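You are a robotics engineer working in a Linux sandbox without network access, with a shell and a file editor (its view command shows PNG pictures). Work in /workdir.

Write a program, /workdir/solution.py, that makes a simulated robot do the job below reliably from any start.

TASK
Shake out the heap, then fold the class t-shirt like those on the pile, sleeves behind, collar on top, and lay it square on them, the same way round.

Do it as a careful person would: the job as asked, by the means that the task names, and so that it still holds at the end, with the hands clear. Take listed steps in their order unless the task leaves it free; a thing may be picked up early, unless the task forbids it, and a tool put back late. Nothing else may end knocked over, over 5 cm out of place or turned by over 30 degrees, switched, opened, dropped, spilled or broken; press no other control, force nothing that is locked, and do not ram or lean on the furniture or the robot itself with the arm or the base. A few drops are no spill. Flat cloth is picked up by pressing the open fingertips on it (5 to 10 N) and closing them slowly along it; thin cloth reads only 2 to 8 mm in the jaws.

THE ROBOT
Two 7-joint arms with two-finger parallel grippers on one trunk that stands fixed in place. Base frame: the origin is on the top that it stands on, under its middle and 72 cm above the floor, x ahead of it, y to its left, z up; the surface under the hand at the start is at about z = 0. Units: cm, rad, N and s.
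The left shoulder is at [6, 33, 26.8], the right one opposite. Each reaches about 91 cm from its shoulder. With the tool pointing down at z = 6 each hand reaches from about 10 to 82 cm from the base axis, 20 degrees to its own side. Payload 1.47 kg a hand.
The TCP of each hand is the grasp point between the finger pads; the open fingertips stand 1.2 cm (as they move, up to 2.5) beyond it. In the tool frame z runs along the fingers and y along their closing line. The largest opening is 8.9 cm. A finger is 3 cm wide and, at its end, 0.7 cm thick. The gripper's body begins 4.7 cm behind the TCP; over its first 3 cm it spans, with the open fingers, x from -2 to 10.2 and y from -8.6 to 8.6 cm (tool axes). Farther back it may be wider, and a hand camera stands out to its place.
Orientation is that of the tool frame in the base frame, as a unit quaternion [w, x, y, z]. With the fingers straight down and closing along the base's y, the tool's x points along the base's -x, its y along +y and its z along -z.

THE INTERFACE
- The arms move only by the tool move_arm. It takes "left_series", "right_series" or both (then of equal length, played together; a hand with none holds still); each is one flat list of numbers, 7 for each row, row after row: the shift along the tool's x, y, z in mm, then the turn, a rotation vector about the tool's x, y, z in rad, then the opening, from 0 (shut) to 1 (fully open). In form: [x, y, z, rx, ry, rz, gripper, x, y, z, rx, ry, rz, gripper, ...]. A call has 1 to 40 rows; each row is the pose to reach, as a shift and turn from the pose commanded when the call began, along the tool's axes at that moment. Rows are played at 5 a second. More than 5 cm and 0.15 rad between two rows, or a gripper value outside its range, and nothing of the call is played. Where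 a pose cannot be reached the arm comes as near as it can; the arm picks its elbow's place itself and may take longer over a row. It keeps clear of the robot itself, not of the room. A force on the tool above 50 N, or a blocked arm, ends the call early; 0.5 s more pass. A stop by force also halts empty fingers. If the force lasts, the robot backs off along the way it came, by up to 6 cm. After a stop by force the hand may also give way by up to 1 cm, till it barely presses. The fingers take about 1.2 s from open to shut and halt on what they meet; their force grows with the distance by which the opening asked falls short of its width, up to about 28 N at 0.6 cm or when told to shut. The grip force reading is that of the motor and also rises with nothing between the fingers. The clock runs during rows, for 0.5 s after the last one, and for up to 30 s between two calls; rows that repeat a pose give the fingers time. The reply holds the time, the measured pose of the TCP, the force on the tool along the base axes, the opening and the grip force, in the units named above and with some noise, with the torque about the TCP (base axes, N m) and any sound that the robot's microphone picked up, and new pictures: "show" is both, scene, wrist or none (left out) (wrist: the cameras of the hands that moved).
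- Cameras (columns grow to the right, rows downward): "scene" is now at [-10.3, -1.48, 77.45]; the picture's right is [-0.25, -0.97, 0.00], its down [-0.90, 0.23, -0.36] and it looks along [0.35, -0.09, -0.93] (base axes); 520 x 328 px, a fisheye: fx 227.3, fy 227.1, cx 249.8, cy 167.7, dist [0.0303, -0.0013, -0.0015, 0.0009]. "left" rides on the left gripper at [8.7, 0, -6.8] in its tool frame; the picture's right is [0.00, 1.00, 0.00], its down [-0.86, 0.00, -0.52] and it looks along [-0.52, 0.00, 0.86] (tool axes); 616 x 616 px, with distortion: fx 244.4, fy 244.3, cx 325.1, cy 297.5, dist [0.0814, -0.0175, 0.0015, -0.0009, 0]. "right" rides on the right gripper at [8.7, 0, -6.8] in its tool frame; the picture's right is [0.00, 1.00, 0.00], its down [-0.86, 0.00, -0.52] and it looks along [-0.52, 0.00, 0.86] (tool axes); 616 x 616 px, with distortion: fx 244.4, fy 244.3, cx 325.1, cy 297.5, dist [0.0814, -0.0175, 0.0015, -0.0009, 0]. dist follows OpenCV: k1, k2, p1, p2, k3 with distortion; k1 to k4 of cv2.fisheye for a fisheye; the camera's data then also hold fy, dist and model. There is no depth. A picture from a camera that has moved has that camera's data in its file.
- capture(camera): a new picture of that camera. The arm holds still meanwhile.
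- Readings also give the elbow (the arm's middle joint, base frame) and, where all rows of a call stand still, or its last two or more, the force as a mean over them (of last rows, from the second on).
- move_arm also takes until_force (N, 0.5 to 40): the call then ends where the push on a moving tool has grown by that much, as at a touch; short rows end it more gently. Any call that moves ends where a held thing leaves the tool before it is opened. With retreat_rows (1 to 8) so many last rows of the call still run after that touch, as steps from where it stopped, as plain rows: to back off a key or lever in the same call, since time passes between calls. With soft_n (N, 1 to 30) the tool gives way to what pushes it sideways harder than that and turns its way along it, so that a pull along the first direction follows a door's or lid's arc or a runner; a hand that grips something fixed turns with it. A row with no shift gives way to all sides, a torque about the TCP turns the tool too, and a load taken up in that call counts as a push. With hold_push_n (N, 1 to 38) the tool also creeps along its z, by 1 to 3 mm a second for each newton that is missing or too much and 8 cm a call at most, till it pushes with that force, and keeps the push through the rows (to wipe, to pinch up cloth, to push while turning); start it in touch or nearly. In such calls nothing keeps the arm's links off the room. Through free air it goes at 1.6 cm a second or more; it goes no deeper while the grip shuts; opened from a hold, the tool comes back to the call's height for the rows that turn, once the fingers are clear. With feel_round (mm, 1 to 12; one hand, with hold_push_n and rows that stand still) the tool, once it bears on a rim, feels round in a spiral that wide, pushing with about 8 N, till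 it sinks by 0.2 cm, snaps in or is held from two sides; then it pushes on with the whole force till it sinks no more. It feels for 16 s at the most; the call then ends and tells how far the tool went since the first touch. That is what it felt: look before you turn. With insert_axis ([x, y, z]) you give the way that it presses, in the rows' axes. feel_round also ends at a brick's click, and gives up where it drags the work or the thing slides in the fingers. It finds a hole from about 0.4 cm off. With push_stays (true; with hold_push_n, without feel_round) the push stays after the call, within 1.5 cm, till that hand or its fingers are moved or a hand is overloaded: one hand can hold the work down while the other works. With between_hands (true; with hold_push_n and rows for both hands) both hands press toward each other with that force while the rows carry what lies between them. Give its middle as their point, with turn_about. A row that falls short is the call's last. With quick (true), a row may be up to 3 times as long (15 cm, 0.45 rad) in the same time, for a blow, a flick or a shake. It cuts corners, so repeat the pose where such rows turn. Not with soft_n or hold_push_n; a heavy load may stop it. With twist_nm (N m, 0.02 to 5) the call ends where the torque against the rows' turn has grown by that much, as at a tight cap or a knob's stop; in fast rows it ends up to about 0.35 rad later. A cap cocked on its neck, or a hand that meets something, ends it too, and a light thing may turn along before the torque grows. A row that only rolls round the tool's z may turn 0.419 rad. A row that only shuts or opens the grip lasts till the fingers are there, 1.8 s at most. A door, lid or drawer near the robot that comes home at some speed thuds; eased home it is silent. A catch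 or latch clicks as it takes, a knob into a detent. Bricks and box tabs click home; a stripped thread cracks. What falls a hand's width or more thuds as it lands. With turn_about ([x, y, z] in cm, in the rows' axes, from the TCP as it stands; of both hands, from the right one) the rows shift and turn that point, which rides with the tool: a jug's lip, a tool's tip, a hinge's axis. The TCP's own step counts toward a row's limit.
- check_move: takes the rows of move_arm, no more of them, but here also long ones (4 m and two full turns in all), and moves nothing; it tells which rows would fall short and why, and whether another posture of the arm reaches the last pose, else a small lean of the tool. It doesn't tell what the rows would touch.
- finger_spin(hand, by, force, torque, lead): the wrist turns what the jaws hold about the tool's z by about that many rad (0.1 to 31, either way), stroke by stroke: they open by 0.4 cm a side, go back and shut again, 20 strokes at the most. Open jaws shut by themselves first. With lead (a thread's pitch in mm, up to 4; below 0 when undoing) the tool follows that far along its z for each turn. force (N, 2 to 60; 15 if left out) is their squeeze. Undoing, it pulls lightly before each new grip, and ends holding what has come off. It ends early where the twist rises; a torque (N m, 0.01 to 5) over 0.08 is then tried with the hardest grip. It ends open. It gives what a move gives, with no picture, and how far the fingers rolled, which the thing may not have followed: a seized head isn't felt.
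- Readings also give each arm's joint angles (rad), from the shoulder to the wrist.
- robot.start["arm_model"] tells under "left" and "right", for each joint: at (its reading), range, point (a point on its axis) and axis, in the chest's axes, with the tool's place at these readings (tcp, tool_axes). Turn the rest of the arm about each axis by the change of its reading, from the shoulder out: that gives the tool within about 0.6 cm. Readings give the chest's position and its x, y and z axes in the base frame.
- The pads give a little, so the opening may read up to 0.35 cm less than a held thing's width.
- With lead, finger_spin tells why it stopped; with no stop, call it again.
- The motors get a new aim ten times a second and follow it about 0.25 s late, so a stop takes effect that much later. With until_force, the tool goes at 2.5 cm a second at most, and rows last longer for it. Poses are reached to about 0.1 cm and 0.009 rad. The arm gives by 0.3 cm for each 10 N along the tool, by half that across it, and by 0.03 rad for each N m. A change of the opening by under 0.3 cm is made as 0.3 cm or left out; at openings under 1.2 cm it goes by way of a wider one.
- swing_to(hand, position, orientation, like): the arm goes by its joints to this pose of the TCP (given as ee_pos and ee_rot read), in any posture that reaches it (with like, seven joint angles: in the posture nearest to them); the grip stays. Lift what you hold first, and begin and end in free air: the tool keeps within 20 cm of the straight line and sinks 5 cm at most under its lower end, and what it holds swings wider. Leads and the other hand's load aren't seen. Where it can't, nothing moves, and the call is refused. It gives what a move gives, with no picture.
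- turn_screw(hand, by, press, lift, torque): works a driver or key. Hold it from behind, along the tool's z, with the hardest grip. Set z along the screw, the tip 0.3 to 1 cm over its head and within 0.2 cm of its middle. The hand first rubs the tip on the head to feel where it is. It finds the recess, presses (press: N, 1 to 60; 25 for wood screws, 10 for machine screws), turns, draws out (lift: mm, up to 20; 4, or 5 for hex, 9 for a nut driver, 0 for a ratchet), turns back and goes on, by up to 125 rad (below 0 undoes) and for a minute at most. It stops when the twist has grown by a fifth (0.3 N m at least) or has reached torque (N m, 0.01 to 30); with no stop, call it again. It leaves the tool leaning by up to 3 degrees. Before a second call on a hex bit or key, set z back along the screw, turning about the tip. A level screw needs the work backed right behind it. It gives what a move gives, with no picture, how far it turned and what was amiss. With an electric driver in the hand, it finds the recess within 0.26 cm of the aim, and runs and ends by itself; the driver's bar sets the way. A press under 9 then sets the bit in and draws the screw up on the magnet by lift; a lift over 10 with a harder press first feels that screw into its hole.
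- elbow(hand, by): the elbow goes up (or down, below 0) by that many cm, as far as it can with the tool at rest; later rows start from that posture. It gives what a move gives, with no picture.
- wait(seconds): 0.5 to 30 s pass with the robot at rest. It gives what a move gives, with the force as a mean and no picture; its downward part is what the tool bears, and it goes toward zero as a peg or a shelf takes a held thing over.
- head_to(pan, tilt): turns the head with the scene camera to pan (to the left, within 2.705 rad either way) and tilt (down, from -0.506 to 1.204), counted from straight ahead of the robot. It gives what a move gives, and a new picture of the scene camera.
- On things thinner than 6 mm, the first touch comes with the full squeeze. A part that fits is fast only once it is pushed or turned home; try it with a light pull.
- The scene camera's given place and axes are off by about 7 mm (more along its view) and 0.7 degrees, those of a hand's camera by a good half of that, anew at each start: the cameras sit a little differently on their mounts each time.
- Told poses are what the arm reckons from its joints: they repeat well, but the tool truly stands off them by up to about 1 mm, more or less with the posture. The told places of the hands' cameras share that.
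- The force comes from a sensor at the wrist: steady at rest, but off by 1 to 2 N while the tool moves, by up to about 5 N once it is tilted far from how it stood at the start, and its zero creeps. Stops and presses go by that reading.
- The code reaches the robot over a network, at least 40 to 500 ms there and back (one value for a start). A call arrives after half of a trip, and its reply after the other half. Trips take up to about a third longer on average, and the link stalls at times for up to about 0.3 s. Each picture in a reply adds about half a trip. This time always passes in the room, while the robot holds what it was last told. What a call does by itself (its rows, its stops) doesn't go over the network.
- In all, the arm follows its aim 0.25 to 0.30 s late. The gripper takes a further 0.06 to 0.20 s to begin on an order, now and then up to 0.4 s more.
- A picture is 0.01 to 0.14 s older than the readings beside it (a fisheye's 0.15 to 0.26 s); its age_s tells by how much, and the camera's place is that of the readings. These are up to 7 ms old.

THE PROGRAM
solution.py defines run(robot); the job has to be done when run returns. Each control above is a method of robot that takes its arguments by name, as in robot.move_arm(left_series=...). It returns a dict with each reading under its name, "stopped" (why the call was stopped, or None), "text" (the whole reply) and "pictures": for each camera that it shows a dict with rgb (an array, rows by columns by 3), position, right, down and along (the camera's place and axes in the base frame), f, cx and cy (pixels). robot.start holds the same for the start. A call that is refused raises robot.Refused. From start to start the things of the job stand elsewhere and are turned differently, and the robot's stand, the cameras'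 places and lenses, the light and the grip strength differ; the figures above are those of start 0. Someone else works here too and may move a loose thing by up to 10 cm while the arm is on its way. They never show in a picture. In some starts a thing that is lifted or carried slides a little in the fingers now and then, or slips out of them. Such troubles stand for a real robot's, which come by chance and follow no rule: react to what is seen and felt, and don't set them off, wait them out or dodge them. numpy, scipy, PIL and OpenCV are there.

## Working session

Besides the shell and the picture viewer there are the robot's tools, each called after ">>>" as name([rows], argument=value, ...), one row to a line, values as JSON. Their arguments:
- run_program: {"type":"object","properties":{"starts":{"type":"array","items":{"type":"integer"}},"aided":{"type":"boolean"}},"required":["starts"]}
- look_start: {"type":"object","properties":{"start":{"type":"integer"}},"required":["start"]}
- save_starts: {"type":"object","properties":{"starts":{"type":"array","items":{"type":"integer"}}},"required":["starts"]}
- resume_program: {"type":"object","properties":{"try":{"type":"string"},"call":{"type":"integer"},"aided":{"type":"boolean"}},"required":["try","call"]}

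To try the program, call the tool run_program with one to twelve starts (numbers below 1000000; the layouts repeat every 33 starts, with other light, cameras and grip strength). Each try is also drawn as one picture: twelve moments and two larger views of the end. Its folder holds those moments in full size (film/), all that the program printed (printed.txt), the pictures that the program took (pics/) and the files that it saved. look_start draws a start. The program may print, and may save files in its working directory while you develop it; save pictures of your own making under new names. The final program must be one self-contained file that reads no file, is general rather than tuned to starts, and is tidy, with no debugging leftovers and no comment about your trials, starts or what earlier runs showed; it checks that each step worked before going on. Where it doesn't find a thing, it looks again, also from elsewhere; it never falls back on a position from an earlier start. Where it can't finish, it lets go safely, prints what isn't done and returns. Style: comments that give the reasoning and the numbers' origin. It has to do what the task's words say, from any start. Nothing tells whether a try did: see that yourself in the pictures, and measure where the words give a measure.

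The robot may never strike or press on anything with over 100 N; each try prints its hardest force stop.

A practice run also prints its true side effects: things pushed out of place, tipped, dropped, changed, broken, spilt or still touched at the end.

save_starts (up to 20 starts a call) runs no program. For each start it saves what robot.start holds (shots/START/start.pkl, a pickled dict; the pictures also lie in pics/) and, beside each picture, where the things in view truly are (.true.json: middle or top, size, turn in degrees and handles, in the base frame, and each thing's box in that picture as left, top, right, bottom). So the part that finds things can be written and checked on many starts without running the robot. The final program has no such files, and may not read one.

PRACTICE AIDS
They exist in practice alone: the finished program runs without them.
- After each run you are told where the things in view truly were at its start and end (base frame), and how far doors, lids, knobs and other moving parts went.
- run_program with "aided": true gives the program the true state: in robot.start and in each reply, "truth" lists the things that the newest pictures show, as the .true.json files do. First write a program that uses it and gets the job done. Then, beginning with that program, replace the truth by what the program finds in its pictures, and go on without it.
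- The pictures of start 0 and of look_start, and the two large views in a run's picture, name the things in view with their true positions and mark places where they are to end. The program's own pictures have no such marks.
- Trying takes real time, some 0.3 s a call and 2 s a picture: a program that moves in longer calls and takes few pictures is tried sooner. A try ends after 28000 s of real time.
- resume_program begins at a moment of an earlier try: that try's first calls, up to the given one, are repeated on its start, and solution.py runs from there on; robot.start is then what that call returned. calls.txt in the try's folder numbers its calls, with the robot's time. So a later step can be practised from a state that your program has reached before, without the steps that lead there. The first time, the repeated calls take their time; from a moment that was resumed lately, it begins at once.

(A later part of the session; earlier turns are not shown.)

```bash
cd /workdir; cat dev/dbg.py dev/e10.py; cat dev/mock.py; cat dev/mocks.sh dev/lg.sh
```

```text
# ---- development only
import time, pickle
_T0 = time.time(); _N = [0]
def LOG(*a):
    open('log.txt', 'a').write(' '.join(str(x) for x in a) + '\n')
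def F(a, k=1): return ','.join(f'{v:.{k}f}' for v in np.ravel(a))
_call = Arms.call
def _logged(self, name, **kw):
    l = _call(self, name, **kw); _N[0] += 1
    import sys
    fr = sys._getframe(1); names = []
    while fr and len(names) < 2:
        if fr.f_code.co_name not in ('go', 'play', 'call'): names.append(fr.f_code.co_name)
        fr = fr.f_back
    LOG(f"{_N[0]} [{time.time()-_T0:.0f} t={l['t']:.1f}] {'<'.join(names)} " + ' '.join(f"{h[0].upper()} {F(l[h+'_ee_pos'])} w{l[h+'_grip_width']} F{l[h+'_wrist_force'][2]:.0f} q{F(l[h+'_joint angles'])}" for h in HANDS), (l.get('stopped') or '')[:150], ' '.join(x[:200] for x in l['text'].split('\n') if 'short' in x))
    return l
Arms.call = _logged
def truth(r, tag=''):
    T = [t for t in r.get('truth', []) if 'teal' in t['name']]
    if not T: return None
    T = T[0]; LOG(f"   truth {tag} own {T['own_corners']} neck {T['neck']} open {T['lies_open']} top {T['top_z']}"); return T
def ident(robot):
    for s in range(36):
        d = pickle.load(open(f'/workdir/shots/{s}/start.pkl', 'rb'))
        if np.allclose(d['left_ee_pos'], robot.start['left_ee_pos'], atol=.1) and np.allclose(d['right_ee_pos'], robot.start['right_ee_pos'], atol=.1): return s
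U = np.array([1, 1, 0]) / 2 ** .5; V = np.array([1, -1, 0]) / 2 ** .5
def uv(u, v, z): return U * u + V * v + UP * z
_V = [0]
def snap(view, tag, marks=(), half=32):
    c = view.colours; g = np.exp(c[..., 2]); im = np.clip(np.stack([g * np.exp(c[..., 1]), g, g * np.exp(c[..., 0])], -1) * 1.15, 0, 255).astype('u1')
    im[~view.seen] = 40
    if hasattr(view, 'mask'):
        im[view.mask & ~ndimage.binary_erosion(view.mask)] = (255, 255, 0); im[view.mask & view.orange()] = (0, 90, 255)
    im = np.ascontiguousarray(im)
    for m in marks:
        i = (np.asarray(m)[:2] - view.grid.corner) / view.grid.cell; cv2.circle(im, (int(i[1]), int(i[0])), 2, (0, 0, 255), -1)
    n = im.shape[0] // 2; k = min(n, int(half / view.grid.cell)); im = im[n - k:n + k, n - k:n + k][::-1, ::-1]
    _V[0] += 1; cv2.imwrite(f'v{_V[0]:02d}_{tag}.png', im)
if 'Eyes' in globals():
    _look = Eyes.look
    def _looked(self, *a, **k):
        import sys
        view = _look(self, *a, **k)
        if view is None: LOG('   nothing seen'); return None
        T = truth(self.robot.capture(camera='scene') if False else self.shot, 'look') if hasattr(self, 'shot') else None
        snap(view, f'{_N[0]}' + sys._getframe(1).f_code.co_name[:5], T['own_corners'] + [T['neck']] if T else ()); return view
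    Eyes.look = _looked
    def _picture(self, camera):
        self.shot = self.robot.capture(camera=camera); _N[0] += 1; return self.shot['pictures'][camera]
    Arms.picture = _picture
    _choose = Hands.choose
    def _chosen(self, *a, **k):
        import sys
        o, r = _choose(self, *a, **k)
        if r < .9: LOG('   room', sys._getframe(1).f_code.co_name, round(float(r), 1))
        return o, r
    Hands.choose = _chosen
def guarded(f):
    def run(robot):
        import traceback
        try: f(robot)
        except Exception: LOG(traceback.format_exc())
    return run
if 'Hands' in globals():
    _travel = Hands.travel
    def _travelled(self, height=10.0, **goals):
        try: _travel(self, height, **goals)
        except Setback as e:
            if 'no room' in str(e):
                LOG('   goals', {h: (F(q.p), F(q.turn)) for h, q in goals.items()})
                for rows in self.ways_to(goals, height):
                    m = self.margin(rows); k = m.argmin(); LOG('   way', F([m[0], m[-1], m[k]]), k, len(m), {h: (F(rows[h][k].p), F(rows[h][k].turn)) for h in HANDS})
            raise
    Hands.travel = _travelled

def _outline(pts, step=5):
    pts = np.array(pts, float); pts = np.r_[pts, pts[::-1] * [1, -1]]
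    return np.concatenate([np.linspace(a, b, max(1, int(np.linalg.norm(b - a) / step)), endpoint=False) for a, b in zip(pts, np.roll(pts, -1, 0))])
def tipped(xy, z, turn, lean, opening=0.0):
    """Pose whose fingertips are at xy, z"""
    return Pose(at_height(xy, z + 0.2) - (TOUCH - 0.2) * tool_axes(turn, lean)[:, 2], turn, lean, opening)
def arc(j, h, start, end, quarter, lean, land):
    d = unit(end - start); L = np.linalg.norm(end - start); turn = j.facing(h, (start + end) / 2, heading(d) + quarter * np.pi / 2)
    return [tipped(start + d * L * (1 - np.cos(np.pi * s)) / 2, .42 * L * np.sin(np.pi * s) + land * s, turn, -d * lean * s) for s in (0, .2, .4, .6, .8, 1)]
def fold_over(j, moves, quarters, lean, span, inward, land=1.0, both=True):
    kinds = [(q, l, 1.6 * (q not in quarters) + 1.2 * (l != lean)) for q in (0, 1, 2, -1) for l in {lean, 0}]
    if both and len(moves) == 2:
        options, costs = [], []
        for hs in (HANDS, HANDS[::-1]):
            for k0 in kinds:
                for k1 in kinds:
                    options.append({h: arc(j, h, *m, k[0], k[1], land) for h, m, k in zip(hs, moves, (k0, k1))}); costs.append(k0[2] + k1[2])
        o, room = j.choose(options, costs, enough=1.0)
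        if room > -.5:
            LOG('   two hands, cost', costs[[x is o for x in options].index(True)])
            j.pinch({h: w[0] for h, w in o.items()}, span, inward); j.move(**{h: w[1:] for h, w in o.items()}, step=3); j.let_go(*HANDS, span=span); return
    for m in moves:
        options = [{h: arc(j, h, *m, k[0], k[1], land)} for h in HANDS for k in kinds]; costs = [k[2] for h in HANDS for k in kinds]
        o, room = j.choose(options, costs, enough=1.0); ((h, way),) = o.items(); LOG('   one hand, cost', costs[[x is o for x in options].index(True)])
        j.pinch({h: way[0]}, span, inward); j.move(**{h: way[1:]}, step=3); j.let_go(h, span=span)
def end_view(j, tag='end'):
    pile = j.pile
    hand, pose, _ = j.viewpoint(pile.frame.origin + 14 * along(np.arange(12) * np.pi / 6), HANDS, level=3.0)
    pic = j.photograph(hand, pose); snap(View([(pic, ())], pile.frame.origin, 8.0, half=20, cell=.125), tag, pile.frame.place(_outline([(-11.4, 0), (-11.4, 9.4), (11.4, 9.4), (11.4, 0)], 3)))
    LOG([t for t in j.shot.get('truth', []) if 'teal' in t['name']])
def carry(j, edge, length, C):
    pile = j.pile; options = []; qs = (0, 2) if C == 1 else (1, -1); span = 6.0 if C == 1 else 3.0
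    inset = 2.0 if C == 1 else 1.0
    p = edge.place([inset, 0]); H = 6.3; top = 11.2
    for h in HANDS:
        for t in qs:
            t0 = j.facing(h, p, edge.angle + t * np.pi / 2)
            up = [Pose(edge.place([a, 0, z]), t0) for a, z in ((inset, TOUCH), (inset + 3, 12), (length - 6, length + 1), (length - 4, length + 12))]
            for flip in (0, 1):
                t1 = j.facing(h, pile.frame.origin, pile.frame.angle + np.pi + t * np.pi / 2)
                ahead = along(pile.frame.angle); lean = 0.5 * flip * (C != 1)
                down = [tipped(pile.frame.place([a, 0]), H + z, t1, ahead * lean * s) for a, z, s in ((top + 2, length + 4, 0), (top, length - 1, 0), (0, length / 2 - 1, .5), (inset + 1 - top, 1.5, 1))]
                options.append({h: up + down})
    o, room = j.choose(options, [0 if np.any(next(iter(o.values()))[-1].lean) else 1.5 for o in options]); ((h, way),) = o.items()
    j.pinch({h: way[0]}, span); j.move(**{h: way[1:4]}, show='scene')
    oh = OTHER[h]
    j.travel(height=38, **{h: way[4]}); j.call('head_to', pan=-2.4 if pile.frame.origin[0] < 0 else 0, tilt=1.2); j.move(**{h: way[5:]}, step=3, show='both')
    if C == 1:
        j.play({h: [j.pose(h).but(opening=o) for o in (0, 0, 1.5, 2.5, 3.5, 4.5, 5.5, 6.5)]}, hold_push_n=3); j.let_go(h, span=6.5)
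    else: j.let_go(h)
    end_view(j)
@guarded
def run(robot):
    import os
    j = Layer(robot); sid = ident(robot); k = [1, 3, 4, 5, 9, 12, 13, 15, 6, 8, 34, 35].index(sid) if sid in [1, 3, 4, 5, 9, 12, 13, 15, 6, 8, 34, 35] else 0
    V = k % 4; C = (k // 4 + k) % 2
    heap = j.survey(); p = j.pile
    LOG('pile', F(p.frame.origin), F(np.degrees(p.frame.angle)), F([p.length, p.width, p.height]), 'variant', V, C, os.getcwd())
    j.plan_opening()
    cloth = np.r_[_outline([(2, 4), (4, 14), (8, 21), (15, 19), (15, 15), (39, 15)]), patch(5, 37, 9)]
    plans = {}
    for side, way in ((1, [(6, 47), (-2, 46), (1, 42), (19, 24), (39, 3.2)]), (-1, [(18, 47), (6, 44), (-4, 33), (-4, 29), (8, 22), (39, 3.2)])):
        stages = [pair(way, HEM / 2, side, IN_OR_OUT)] + [[{h: (np.array(w), t)} for h in HANDS for t in QUARTERS] for s in (1, -1) for w in ([(9, s * 19.5, 2.7), (9, 0, 3)], [(38, s * 14, 2.7), (38, s * 6, 3)])]
        def cost(f):
            line = f.place([(-3, b) for b in np.linspace(-16, 16, 7)])
            return np.maximum(0, 1 - j.room.for_hanging(line).min(-1)) + (side < 0) * np.maximum(0, j.room.table.inside(line[..., 1:-1, :]).max(-1) + .5)
        f, m = j.room.best_frame(cloth, stages, j.zone, 20, enough=4, cost=cost); plans[side] = f, way; LOG('final', side, F(f.origin), F(np.degrees(wrap(f.angle))), round(m, 1), F(cost(f)))
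    j.call('head_to', pan=0 if j.zone[0] > 0 else -2.7, tilt=1.2)
    view = j.look(heap, level=2.0); lays = 0
    for attempt in range(6):
        try:
            if view is None: view = j.look(j.zone + patch(-25, 25, 25))
            hem = j.find_hem(view.points)
            if not hem or lays > 2: view = j.open_out(view); hem = j.find_hem(view.points); lays = 0
            frame = j.lay_by_hem(view, hem, plans, view.area(view.orange() & view.mask) > 8); j.let_go(*HANDS); lays += 1
            area = frame.place(cloth); view = j.look(area); hem = j.find_hem(view.points)
            if not hem: LOG('no hem'); continue
            edge, width = hem; loc = edge.local(view.points); top = loc[:, 0].max(); up = view.area(view.orange() & view.mask)
            LOG('laid', F(frame.local(edge.origin)), F(np.degrees(wrap(edge.angle - frame.angle - np.pi))), 'width', F(width), 'top', F(top), 'span', F([loc[:, 1].min(), loc[:, 1].max()]), 'area', view.area(view.mask), 'print', up)
            if up < 2 and top > 36: break
        except Setback as e:
            LOG('SETBACK', e); view = None
            if j.holding: j.let_go(*j.holding, rise=3)
    else: return
    pickle.dump(dict(table=vars(j.room.table), pile=(p.frame.origin, p.frame.angle, p.length, p.width, p.height), area=area, zone=j.zone), open('state.pkl', 'wb'))
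    LOG('FLAT')
    W = 9.5; quarters, lean, span, both = [((1, -1), 0, 3, True), ((1, -1), .55, 2.2, True), ((0, 2), .7, 3, True), ((1, -1), .55, 3, False)][V]
    take = span / 2 + .5 if V != 2 else .8
    for s in (1, -1):
        tip, out = corner(view.points, along(edge.angle + s * (np.pi / 2 - .3))); a, b = edge.local(tip - 2.2 * out); b0 = width / 2 - (1.2 if V != 2 else 1.8)
        fold_over(j, [(edge.place([a, b]), edge.place([a, s * (2 * W + take) - b])), (edge.place([2.2, s * b0]), edge.place([2.2, s * (2 * W + take - b0)]))], quarters, lean, span, edge.place([20, 0]), both=both)
        j.look(area)
    view = j.look(area); loc = edge.local(view.points); a0 = np.percentile(loc[np.abs(loc[:, 1]) < 5, 0], .5); top = loc[:, 0].max(); e = 2 * (top - 22.5) - a0 - 1.5 - take - .7
    LOG('strip', F(box(view.points)[2:]))
    bs = (7, -7) if both else (0,)
    fold_over(j, [(edge.place([a0 + 1.5, b]), edge.place([e, b])) for b in bs], quarters, lean, span, edge.place([20, 0]), land=2.0)
    view = j.look(area, level=1.5); loc = edge.local(view.points); a0 = np.percentile(loc[np.abs(loc[:, 1]) < 2, 0], .5)
    LOG('PACKET', F(box(view.points)[2:])); near = loc[loc[:, 0] < a0 + 8, 1]
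    carry(j, Frame(edge.place([a0, (near.max() + near.min()) / 2]), edge.angle), loc[:, 0].max() - a0, C)
import sys,pickle,os,json,re,glob,time
S=int(sys.argv[1]); os.makedirs(f'/tmp/mock{S}',exist_ok=True)
code=open('/workdir/solution.py').read(); os.chdir(f'/tmp/mock{S}'); os.system('rm -f *')
exec(code)
tabs=pickle.load(open('/workdir/dev/tabs.pkl','rb'))
famA=S in (0,2,7,11,14,28)
PF=Frame((29.5,-9.5),-2.2) if famA else Frame((-23,-8),-.8)
CL=[np.array([43,-38.] if famA else [20,2.])+along(np.arange(12)*np.pi/6)*[9,11]]
def inside(poly,xy):
    g=Grid((0,0),100,.25); im=np.zeros(g.xy.shape[:2],'u1'); cv2.fillPoly(im,[np.round((poly-g.corner)/.25)[:,::-1].astype('i4')],1); i=np.clip(((xy-g.corner)/.25).astype(int),0,799); return im[i[...,0],i[...,1]]>0
class Rob:
    class Refused(Exception): pass
    def __init__(s):
        s.start=pickle.load(open(f'/workdir/shots/{S}/start.pkl','rb')); s.now=dict(s.start); s.a=Arms(s); s.turn={h:s.a.pose(h).turn for h in HANDS}; s.t0=time.process_time(); s.T=0
    def reply(s,dt): s.T+=dt; s.now=dict(s.now,t=s.T+time.process_time()-s.t0,stopped=None,text=''); return s.now
    def move_arm(s,show=None,quick=False,**k):
        s.a.now=s.now; s.now=dict(s.now)
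        for h in HANDS:
            if h+'_series' not in k: continue
            rows=np.reshape(k[h+'_series'],(-1,7)); p,ax=s.a.measured(h); lim=3 if quick else 1
            d=np.diff(np.r_[np.zeros((1,7)),rows],axis=0); assert np.linalg.norm(d[:,:3],axis=1).max()<=50*lim and len(rows)<=40
            prev=Rotation.identity()
            for r in rows:
                R=Rotation.from_rotvec(r[3:6]); assert (prev.inv()*R).magnitude()<=.15*lim,(prev.inv()*R).magnitude(); prev=R
                A=ax@R.as_matrix(); s.turn[h]+=wrap(heading(A[:,0])-s.turn[h]); q=p+ax@r[:3]/10
                if abs(s.turn[h]-bearing(h,q))>3.05 and s.T>4: LOG('!! roll',h,s.turn[h]-bearing(h,q))
            x,y,z,w=Rotation.from_matrix(A).as_quat(); s.now[h+'_ee_pos']=list(q); s.now[h+'_ee_rot']=[w,x,y,z]; s.now[h+'_grip_width']=round(max(rows[-1,6]*8.9,.4),1)
            s.now[h+'_joint angles']=[0]*6+[(s.turn[h]-bearing(h,q))*SIDES[h]]
        return s.reply(len(rows)*.2+.8)
    def swing_to(s,**k): return s.reply(1)
    def elbow(s,**k): return s.reply(1)
    def wait(s,seconds): return s.reply(seconds)
    def head_to(s,**k): return s.reply(2)
    def capture(s,camera):
        s.a.now=s.now; p,ax=s.a.measured(camera); pic=dict(s.start['pictures'][camera]); pic.update(position=p+ax@[8.7,0,-6.8],right=ax@[0,1,0],down=ax@unit([-.86,0,-.52]),along=ax@unit([-.52,0,.86]),dist=[0]*5)
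        v,u=np.mgrid[:616,:616]; rays=pic['along']+((u-pic['cx'])/pic['f'])[...,None]*pic['right']+((v-pic['cy'])/pic['fy'])[...,None]*pic['down']
        hit=lambda z:(pic['position']+rays*((z-pic['position'][2])/np.minimum(rays[...,2:],-.05)))[...,:2]
        im=np.zeros((616,616,3),'u1')+np.array([190,150,85],'u1'); im[inside(CL[0],hit(.5))]=(45,100,80)
        l=np.abs(PF.local(hit(6.3))); im[(l[...,0]<11.4)&(l[...,1]<9.4)]=(45,100,80); l=np.abs(PF.local(hit(6.3))+[5,0]); im[(l[...,0]<3)&(l[...,1]<4)]=(210,130,40)
        pic['rgb']=im; return dict(s.reply(.4),pictures={camera:pic})
def sym(p): p=np.array(p,float); return np.r_[p,p[::-1]*[1,-1]]
def tinit(self,v): self.__dict__.update(tabs[S])
Table.__init__=tinit
Eyes.cloth_on_table=lambda self,s:[Grid(CL[0].mean(0),8,1).xy.reshape(-1,2)[::2],PF.place(patch(-11,11,9)).repeat(9,0)]
def hook(cls,name,f):
    o=getattr(cls,name)
    def g(self,*a,**k): f(self,*a,**k); return o(self,*a,**k)
    setattr(cls,name,g)
hook(Opener,'draw_out',lambda j,h,w:CL.__setitem__(0,j.drawing[h].place(sym([(-5,1),(5,7),(30,2)]))))
cnt=[0]
def sp(j):
    cnt[0]+=1; CL[0]=j.spreading[0].place(sym([(-1,15),(18,15),(24,22),(27,20)]) if cnt[0]>1 else np.array([(1,8),(22,22),(27,20),(27,-20),(22,-22)]))
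hook(Opener,'spread',sp)
o=Layer.lay_by_hem
def lay(j,view,*a):
    f=o(j,view,*a); CL[0]=f.place(sym([(0,4),(3,15),(7,23),(15,20),(15,15),(40,15)])); return f
Layer.lay_by_hem=lay
ident=lambda r:S
run(Rob())
cd /workdir; for s in "$@"; do python3 dev/mock.py $s; echo "== $s $(grep -v '^[0-9]' /tmp/mock$s/log.txt | grep -v '^pile\|^laid\|^packet\|^None\|File\|Traceback' | tr -s ' ' | tr '\n' ';' | cut -c1-520) $(grep '^[0-9]' /tmp/mock$s/log.txt | tail -1 | cut -c1-40)"; done
# lg.sh run starts...: the lines of the log that are not calls, and the calls that stopped
r=$1; shift
for s in "$@"; do echo "== $s: $(sed -e 's/ q[-0-9.,]*//g' runs/${r}_start$s/log.txt | grep -v 'truth look\|^final\|Traceback\|File \|\^\^\|^\[\]' | awk '/^[0-9]+ \[/{n=$1; if ($0 ~ /stopped|short|blocked/ && $0 !~ /as much as was asked/) print substr($0,1,260); next} {print "@" n " " substr($0,1,150)}' | tr -s ' ' | tr '\n' ';')"; done
```

View /workdir/v/a.jpg

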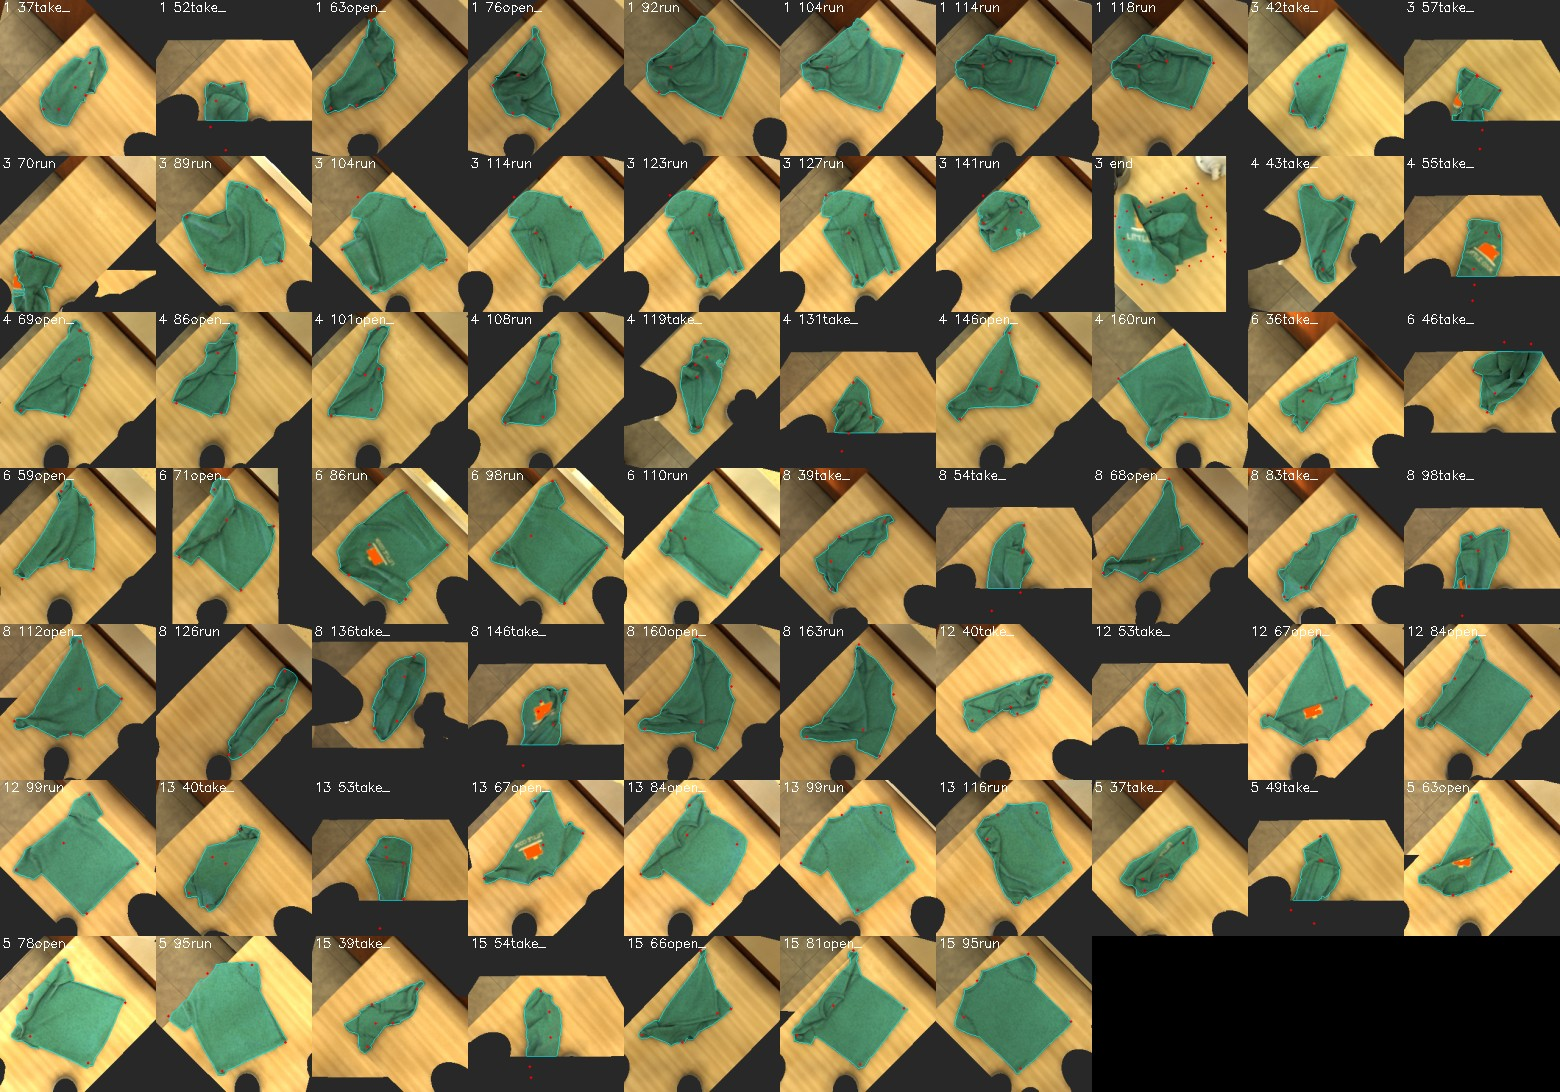

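```bash
cd /workdir; cat dev/e11.py | head -50; cat dev/kin.py dev/lay.py dev/vs.py; ls runs | tr '\n' ' '; cat shots/4/pics/*scene*.true.json | head -80
```

```text
import re
def posture(hand, pose, swivel):
    S = SHOULDER[hand]; R = pose.axes(); z = R[:, 2]; A = pose.p - WRIST_ABOVE * z; E = S + 20 * UP
    for _ in range(5):
        W = A + WRIST_INWARD * unit((E - A) - ((E - A) @ z) * z); d = np.linalg.norm(W - S); n = (W - S) / d
        a = np.clip((UPPER_ARM ** 2 + d * d - FOREARM ** 2) / (2 * d), -UPPER_ARM, UPPER_ARM - .1); up = unit(UP - n * n[2])
        E = S + a * n + np.sqrt(UPPER_ARM ** 2 - a * a) * (up * np.cos(swivel) - SIDES[hand] * np.cross(up, n) * np.sin(swivel))
    u, f = unit(E - S), unit(W - E); y = unit(np.cross(u, f))
    F3 = Rotation.from_matrix(np.c_[np.cross(y, u), y, u]) * Rotation.from_rotvec([0, -.177, 0])
    q1, q2, q3 = F3.as_euler('ZYZ')
    if abs(q3) + .9 * abs(q1) > 1.9 * np.pi / 2: q1, q2, q3 = wrap(q1 + np.pi), -q2, wrap(q3 + np.pi)
    q4 = np.arccos(u @ f) + .4
    q5, q6, q7 = ((F3 * Rotation.from_rotvec([0, q4, 0])).inv() * Rotation.from_matrix(R * [-1, -1, 1])).as_euler('ZYZ')
    s = -SIDES[hand]
    return [float(q) for q in (s * q1, q2, s * q3, q4, s * q5, q6, s * q7)]
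def check(j, rows):
    series = {}
    for hand, poses in rows.items():
        p, axes = j.measured(hand); n = []
        for q in poses: n += [*(10 * axes.T @ (q.p - p)), *Rotation.from_matrix(axes.T @ q.axes()).as_rotvec(), np.clip(q.opening / MAX_OPENING, 0, 1)]
        series[hand + '_series'] = [round(float(x), 4) for x in n]
    try: r = j.robot.check_move(**series)
    except j.robot.Refused as e: return -1, str(e)[:150]
    if not hasattr(j, 'told'): j.told = 1; LOG('KEYS', list(r), repr(r['text'][:600]))
    m = re.findall(r'(left|right) hand would fall short.*?\(row (\d+): (.*?)[;(]', r['text'])
    if not m: return 99, ''
    m = min(m, key=lambda x: int(x[1])); return int(m[1]) - 1, m[0][0] + ':' + m[2].replace('the arm would meet the ', '').replace(' at its end ', '').replace("robot's ", '')
def sweep(j, ends, lead=3):
    rows = {}
    for h, (a, b) in ends.items():
        now = j.pose(h); rows[h] = [now.toward(a, t) for t in np.linspace(0, 1, lead + 1)[1:-1]] + [a.toward(b, t) for t in np.linspace(0, 1, 31)]
    k, why = check(j, rows); return (k - lead + 1) / 30 if 0 <= k < 99 else None, why
def swing(j, h, pose, swivel):
    x, y, z, w = Rotation.from_matrix(pose.axes()).as_quat(); like = posture(h, pose, swivel); LOG('like', F(like))
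    try: j.call('swing_to', hand=h, position=[float(v) for v in pose.p], orientation=[float(v) for v in (w, x, y, z)], like=like)
    except j.robot.Refused as e: LOG('refused', str(e)[:200])
@guarded
def run(robot):
    j = Layer(robot); sid = ident(robot); heap = j.survey(); p = j.pile; f = p.frame; H = 6.3
    LOG('pile', F(f.origin), F(np.degrees(f.angle)))
    if sid in (1, 3, 4):
        park = {1: (24, .2, 46), 3: (38, .5, 42), 4: (30, 1.2, 46)}[sid]
        j.travel(left=Pose(at_height(SHOULDER['left'][:2] + park[0] * along(park[1]), park[2]), park[1], opening=3), right=Pose((32, -8, 25), .7, opening=3)); j.straighten(*HANDS)
        for b in (-.7, -1.1):
            for z in (3, 20, 40):
                line = f'A park{park} b{b} z{z}'
                for t in (-1.2, .4, 2.0, 3.5):
                    a, e = (Pose(at_height(SHOULDER['left'][:2] + r * along(b), z), t, opening=3) for r in (32, 8))
                    s, why = sweep(j, {'right': (a, e)})
import numpy as np, pickle
from base0 import *
class Arm:
    def __init__(s,m,chest=(0,0,26.8)):
        s.at=np.array(m['at']); s.lim=np.array(m['range']); s.pt=np.array(m['point'])+chest
        s.ax=np.array([unit(a) for a in m['axis']]); s.tcp=np.array(m['tcp'])+chest; s.R=np.array(m['tool_axes']).T
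    def fk(s,q):
        R=np.eye(3); t=np.zeros(3); P=[];A=[]
        for p,a,d in zip(s.pt,s.ax,np.asarray(q)-s.at):
            P.append(R@p+t); A.append(R@a)
            K=np.array([[0,-a[2],a[1]],[a[2],0,-a[0]],[-a[1],a[0],0]])
            r=np.eye(3)+np.sin(d)*K+(1-np.cos(d))*K@K
            t=t+R@(p-r@p); R=R@r
        return R@s.tcp+t,R@s.R,np.array(P),np.array(A)
    def ik(s,p,R,q,it=60):
        q=np.array(q,float)
        for i in range(it):
            t,r,P,A=s.fk(q)
            e=np.r_[(p-t)/30,Rot.from_matrix(R@r.T).as_rotvec()]
            if np.linalg.norm(e)<1e-3: break
            J=np.r_[np.cross(A,t-P).T/30,A.T]
            dq=J.T@np.linalg.solve(J@J.T+1e-3*np.eye(6),e)
            dq*=min(1,0.3/np.abs(dq).max())
            q=np.clip(q+dq,s.lim[:,0],s.lim[:,1])
        return q,np.linalg.norm(e)
d=pickle.load(open('/workdir/shots/1/start.pkl','rb'))
arms={h:Arm(d['arm_model'][h]) for h in ('left','right')}
if __name__=='__main__':
    np.set_printoptions(precision=2,suppress=True)
    for h in arms:
        t,r,P,A=arms[h].fk(np.zeros(7)); print(h,t,'\n',r,'\n',np.c_[P,A])
        print(arms[h].lim.T)
    print(arms['right'].fk([0.764, 0.11, 0.335, 2.546, -0.072, 0.494, -1.981])[:2])
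    print(arms['left'].fk([1.194, -0.529, -1.712, 2.304, 0.866, 1.89, -2.234])[:2])
import sys,glob,pickle,json,cv2,numpy as np
exec(''.join(open(f).read() for f in sorted(glob.glob('src/*.py'))))
tabs=pickle.load(open('dev/tabs.pkl','rb'))
def table(s): t=Table.__new__(Table); t.__dict__.update(tabs[s]); return t
def pile(s):
    for f in glob.glob(f'shots/{s}/pics/*.true.json'):
        d=json.load(open(f)); d=d if isinstance(d,list) else d.get('things',d)
        for t in d:
            if 'folded' in t['name']: return np.array(t.get('centre',t.get('middle'))[:2]), np.radians(t['yaw']+90)
def draw(s,H=260,extra=None):
    g=Grid((0,0),80,160/H); t=table(s); im=np.full(g.xy.shape[:2]+(3,),60,'u1')
    im[t.inside(g.xy)>0]=(110,170,210); im[t.from_walls(g.xy)<0]=(200,200,200)
    P=lambda p:tuple(int(v) for v in ((np.asarray(p)[:2]-g.corner)/g.cell)[::-1])
    for h in HANDS: cv2.circle(im,P(SHOULDER[h]),int(6.5/g.cell),(255,255,255),-1); cv2.circle(im,P(SHOULDER[h]),int(51/g.cell),(255,120,120),1)
    cv2.line(im,P((-8,0)),P((4,0)),(0,0,0),int(8/g.cell))
    p=pile(s)
    if p: f=Frame(*p); cv2.fillPoly(im,[np.array([P(q) for q in f.place([(-11,-9),(-11,9),(11,9),(14,0),(11,-9)])])],(80,130,30))
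    for poly,col in extra or []: cv2.polylines(im,[np.array([P(q) for q in poly])],True,col,1)
    im=np.ascontiguousarray(im[::-1,::-1]); cv2.putText(im,str(s),(2,14),0,.5,(0,0,255),2); return im
def sheet(ims,N=6):
    ims=ims+[ims[0]*0]*(-len(ims)%N); cv2.imwrite('v/a.jpg',np.vstack([np.hstack(ims[i:i+N]) for i in range(0,len(ims),N)]))
if __name__=='__main__':
    print(sorted(tabs)); sheet([draw(s,222) for s in sorted(tabs)],7)
import sys,glob,cv2,numpy as np
# vs.py run size starts... : one row of top views for each start
run=sys.argv[1]; H=int(sys.argv[2]); rows=[]; N=1560//H
for s in sys.argv[3:]:
    s,*sl=s.split(':'); fs=sorted(glob.glob(f'runs/{run}_start{s}/v[0-9]*.png'))
    if sl: fs=fs[slice(*[int(x) if x else None for x in (sl+[''])[:2]])]
    for f in fs:
        im=cv2.resize(cv2.imread(f),(H,H),interpolation=cv2.INTER_AREA); cv2.putText(im,s+' '+f.split('/')[-1][4:-4],(2,11),0,.42,(255,255,255),1); rows.append(im)
rows+=[rows[0]*0]*(-len(rows)%N)
cv2.imwrite('v/a.jpg',np.vstack([np.hstack(rows[i:i+N]) for i in range(0,len(rows),N)]),[cv2.IMWRITE_JPEG_QUALITY,90])
002_start1 004_start1 005_start3 005_start4 006_start10 006_start12 006_start13 006_start15 006_start16 006_start18 006_start3 006_start4 006_start5 006_start6 006_start8 006_start9 007_start0 007_start1 007_start10 007_start12 007_start13 007_start18 007_start3 007_start4 007_start5 007_start6 007_start8 007_start9 008_start0 008_start1 008_start10 008_start11 008_start14 008_start17 008_start2 008_start20 008_start25 008_start28 008_start6 008_start7 009_start1 009_start10 009_start12 009_start13 009_start14 009_start15 009_start3 009_start4 009_start5 009_start6 009_start8 009_start9 010_start1 010_start12 010_start13 010_start15 010_start3 010_start34 010_start35 010_start4 010_start5 010_start6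 010_start8 010_start9 011_start1 011_start10 011_start12 011_start15 011_start3 011_start4 011_start5 011_start6 011_start8 011_start9 {"time_s": 0.0, "things": [{"name": "teal class t-shirt", "centre": [24.2, 5.4, 3.2], "corners": [[21.2, 17.2, 0.3], [16.7, 13.8, 0.4], [24.3, -7.4, 0.8], [31.8, -2.4, 0.2]], "top_z": 11.1, "own_corners": [[16.6, 7.9, 0.1], [23.7, 5.9, 0.1], [25.1, -5.6, 0.1], [21.9, 14.5, 0.1]], "lies_open": 0.2, "neck": [31.1, 0.2, 0.5], "box": [216, 131, 282, 180]}]}
```

```bash
cd /workdir; python3 dev/vs.py 010 260 34:-6 4:-6 5:-6 15:-6 9:-6; grep -h "name" runs/010_start4/log.txt | tail -2 | cut -c1-900; ls runs/010_start4 runs/010_start4/film | tr '\n' ' '; python3 dev/lay.py >/dev/null; cp v/a.jpg v/b.jpg;  python3 dev/vs.py 010 260 34:-6 4:-6 5:-6 15:-6 9:-6
```

```text
[{'name': 'teal class t-shirt', 'centre': [-16.6, -15.2, 7.7], 'corners': [[-4.3, -10.8, 5.8], [-22.6, -3.2, 7.4], [-25.4, -21.9, 6.6], [-12.3, -28.5, 2.0]], 'top_z': 10.3, 'own_corners': [[-11.0, -10.8, 6.6], [-16.1, -23.6, 7.3], [-12.3, -28.5, 2.0], [-14.7, -14.9, 7.9]], 'lies_open': 0.29, 'neck': [-7.0, -19.5, 5.8]}]
runs/010_start4: calls.txt film film.png log.txt pics printed.txt solution.py state.pkl v01_29run.png v02_43take_.png v03_55take_.png v04_69open_.png v05_86open_.png v06_101open_.png v07_108run.png v08_119take_.png v09_131take_.png v10_146open_.png v11_160run.png v12_176run.png v13_189run.png v14_202run.png v15_206run.png v16_216run.png v17_end.png  runs/010_start4/film: 00_0s.png 01_18s.png 02_55s.png 03_76s.png 04_103s.png 05_129s.png 06_187s.png 07_241s.png 08_304s.png 09_375s.png 10_519s.png 11_534s.png 
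```

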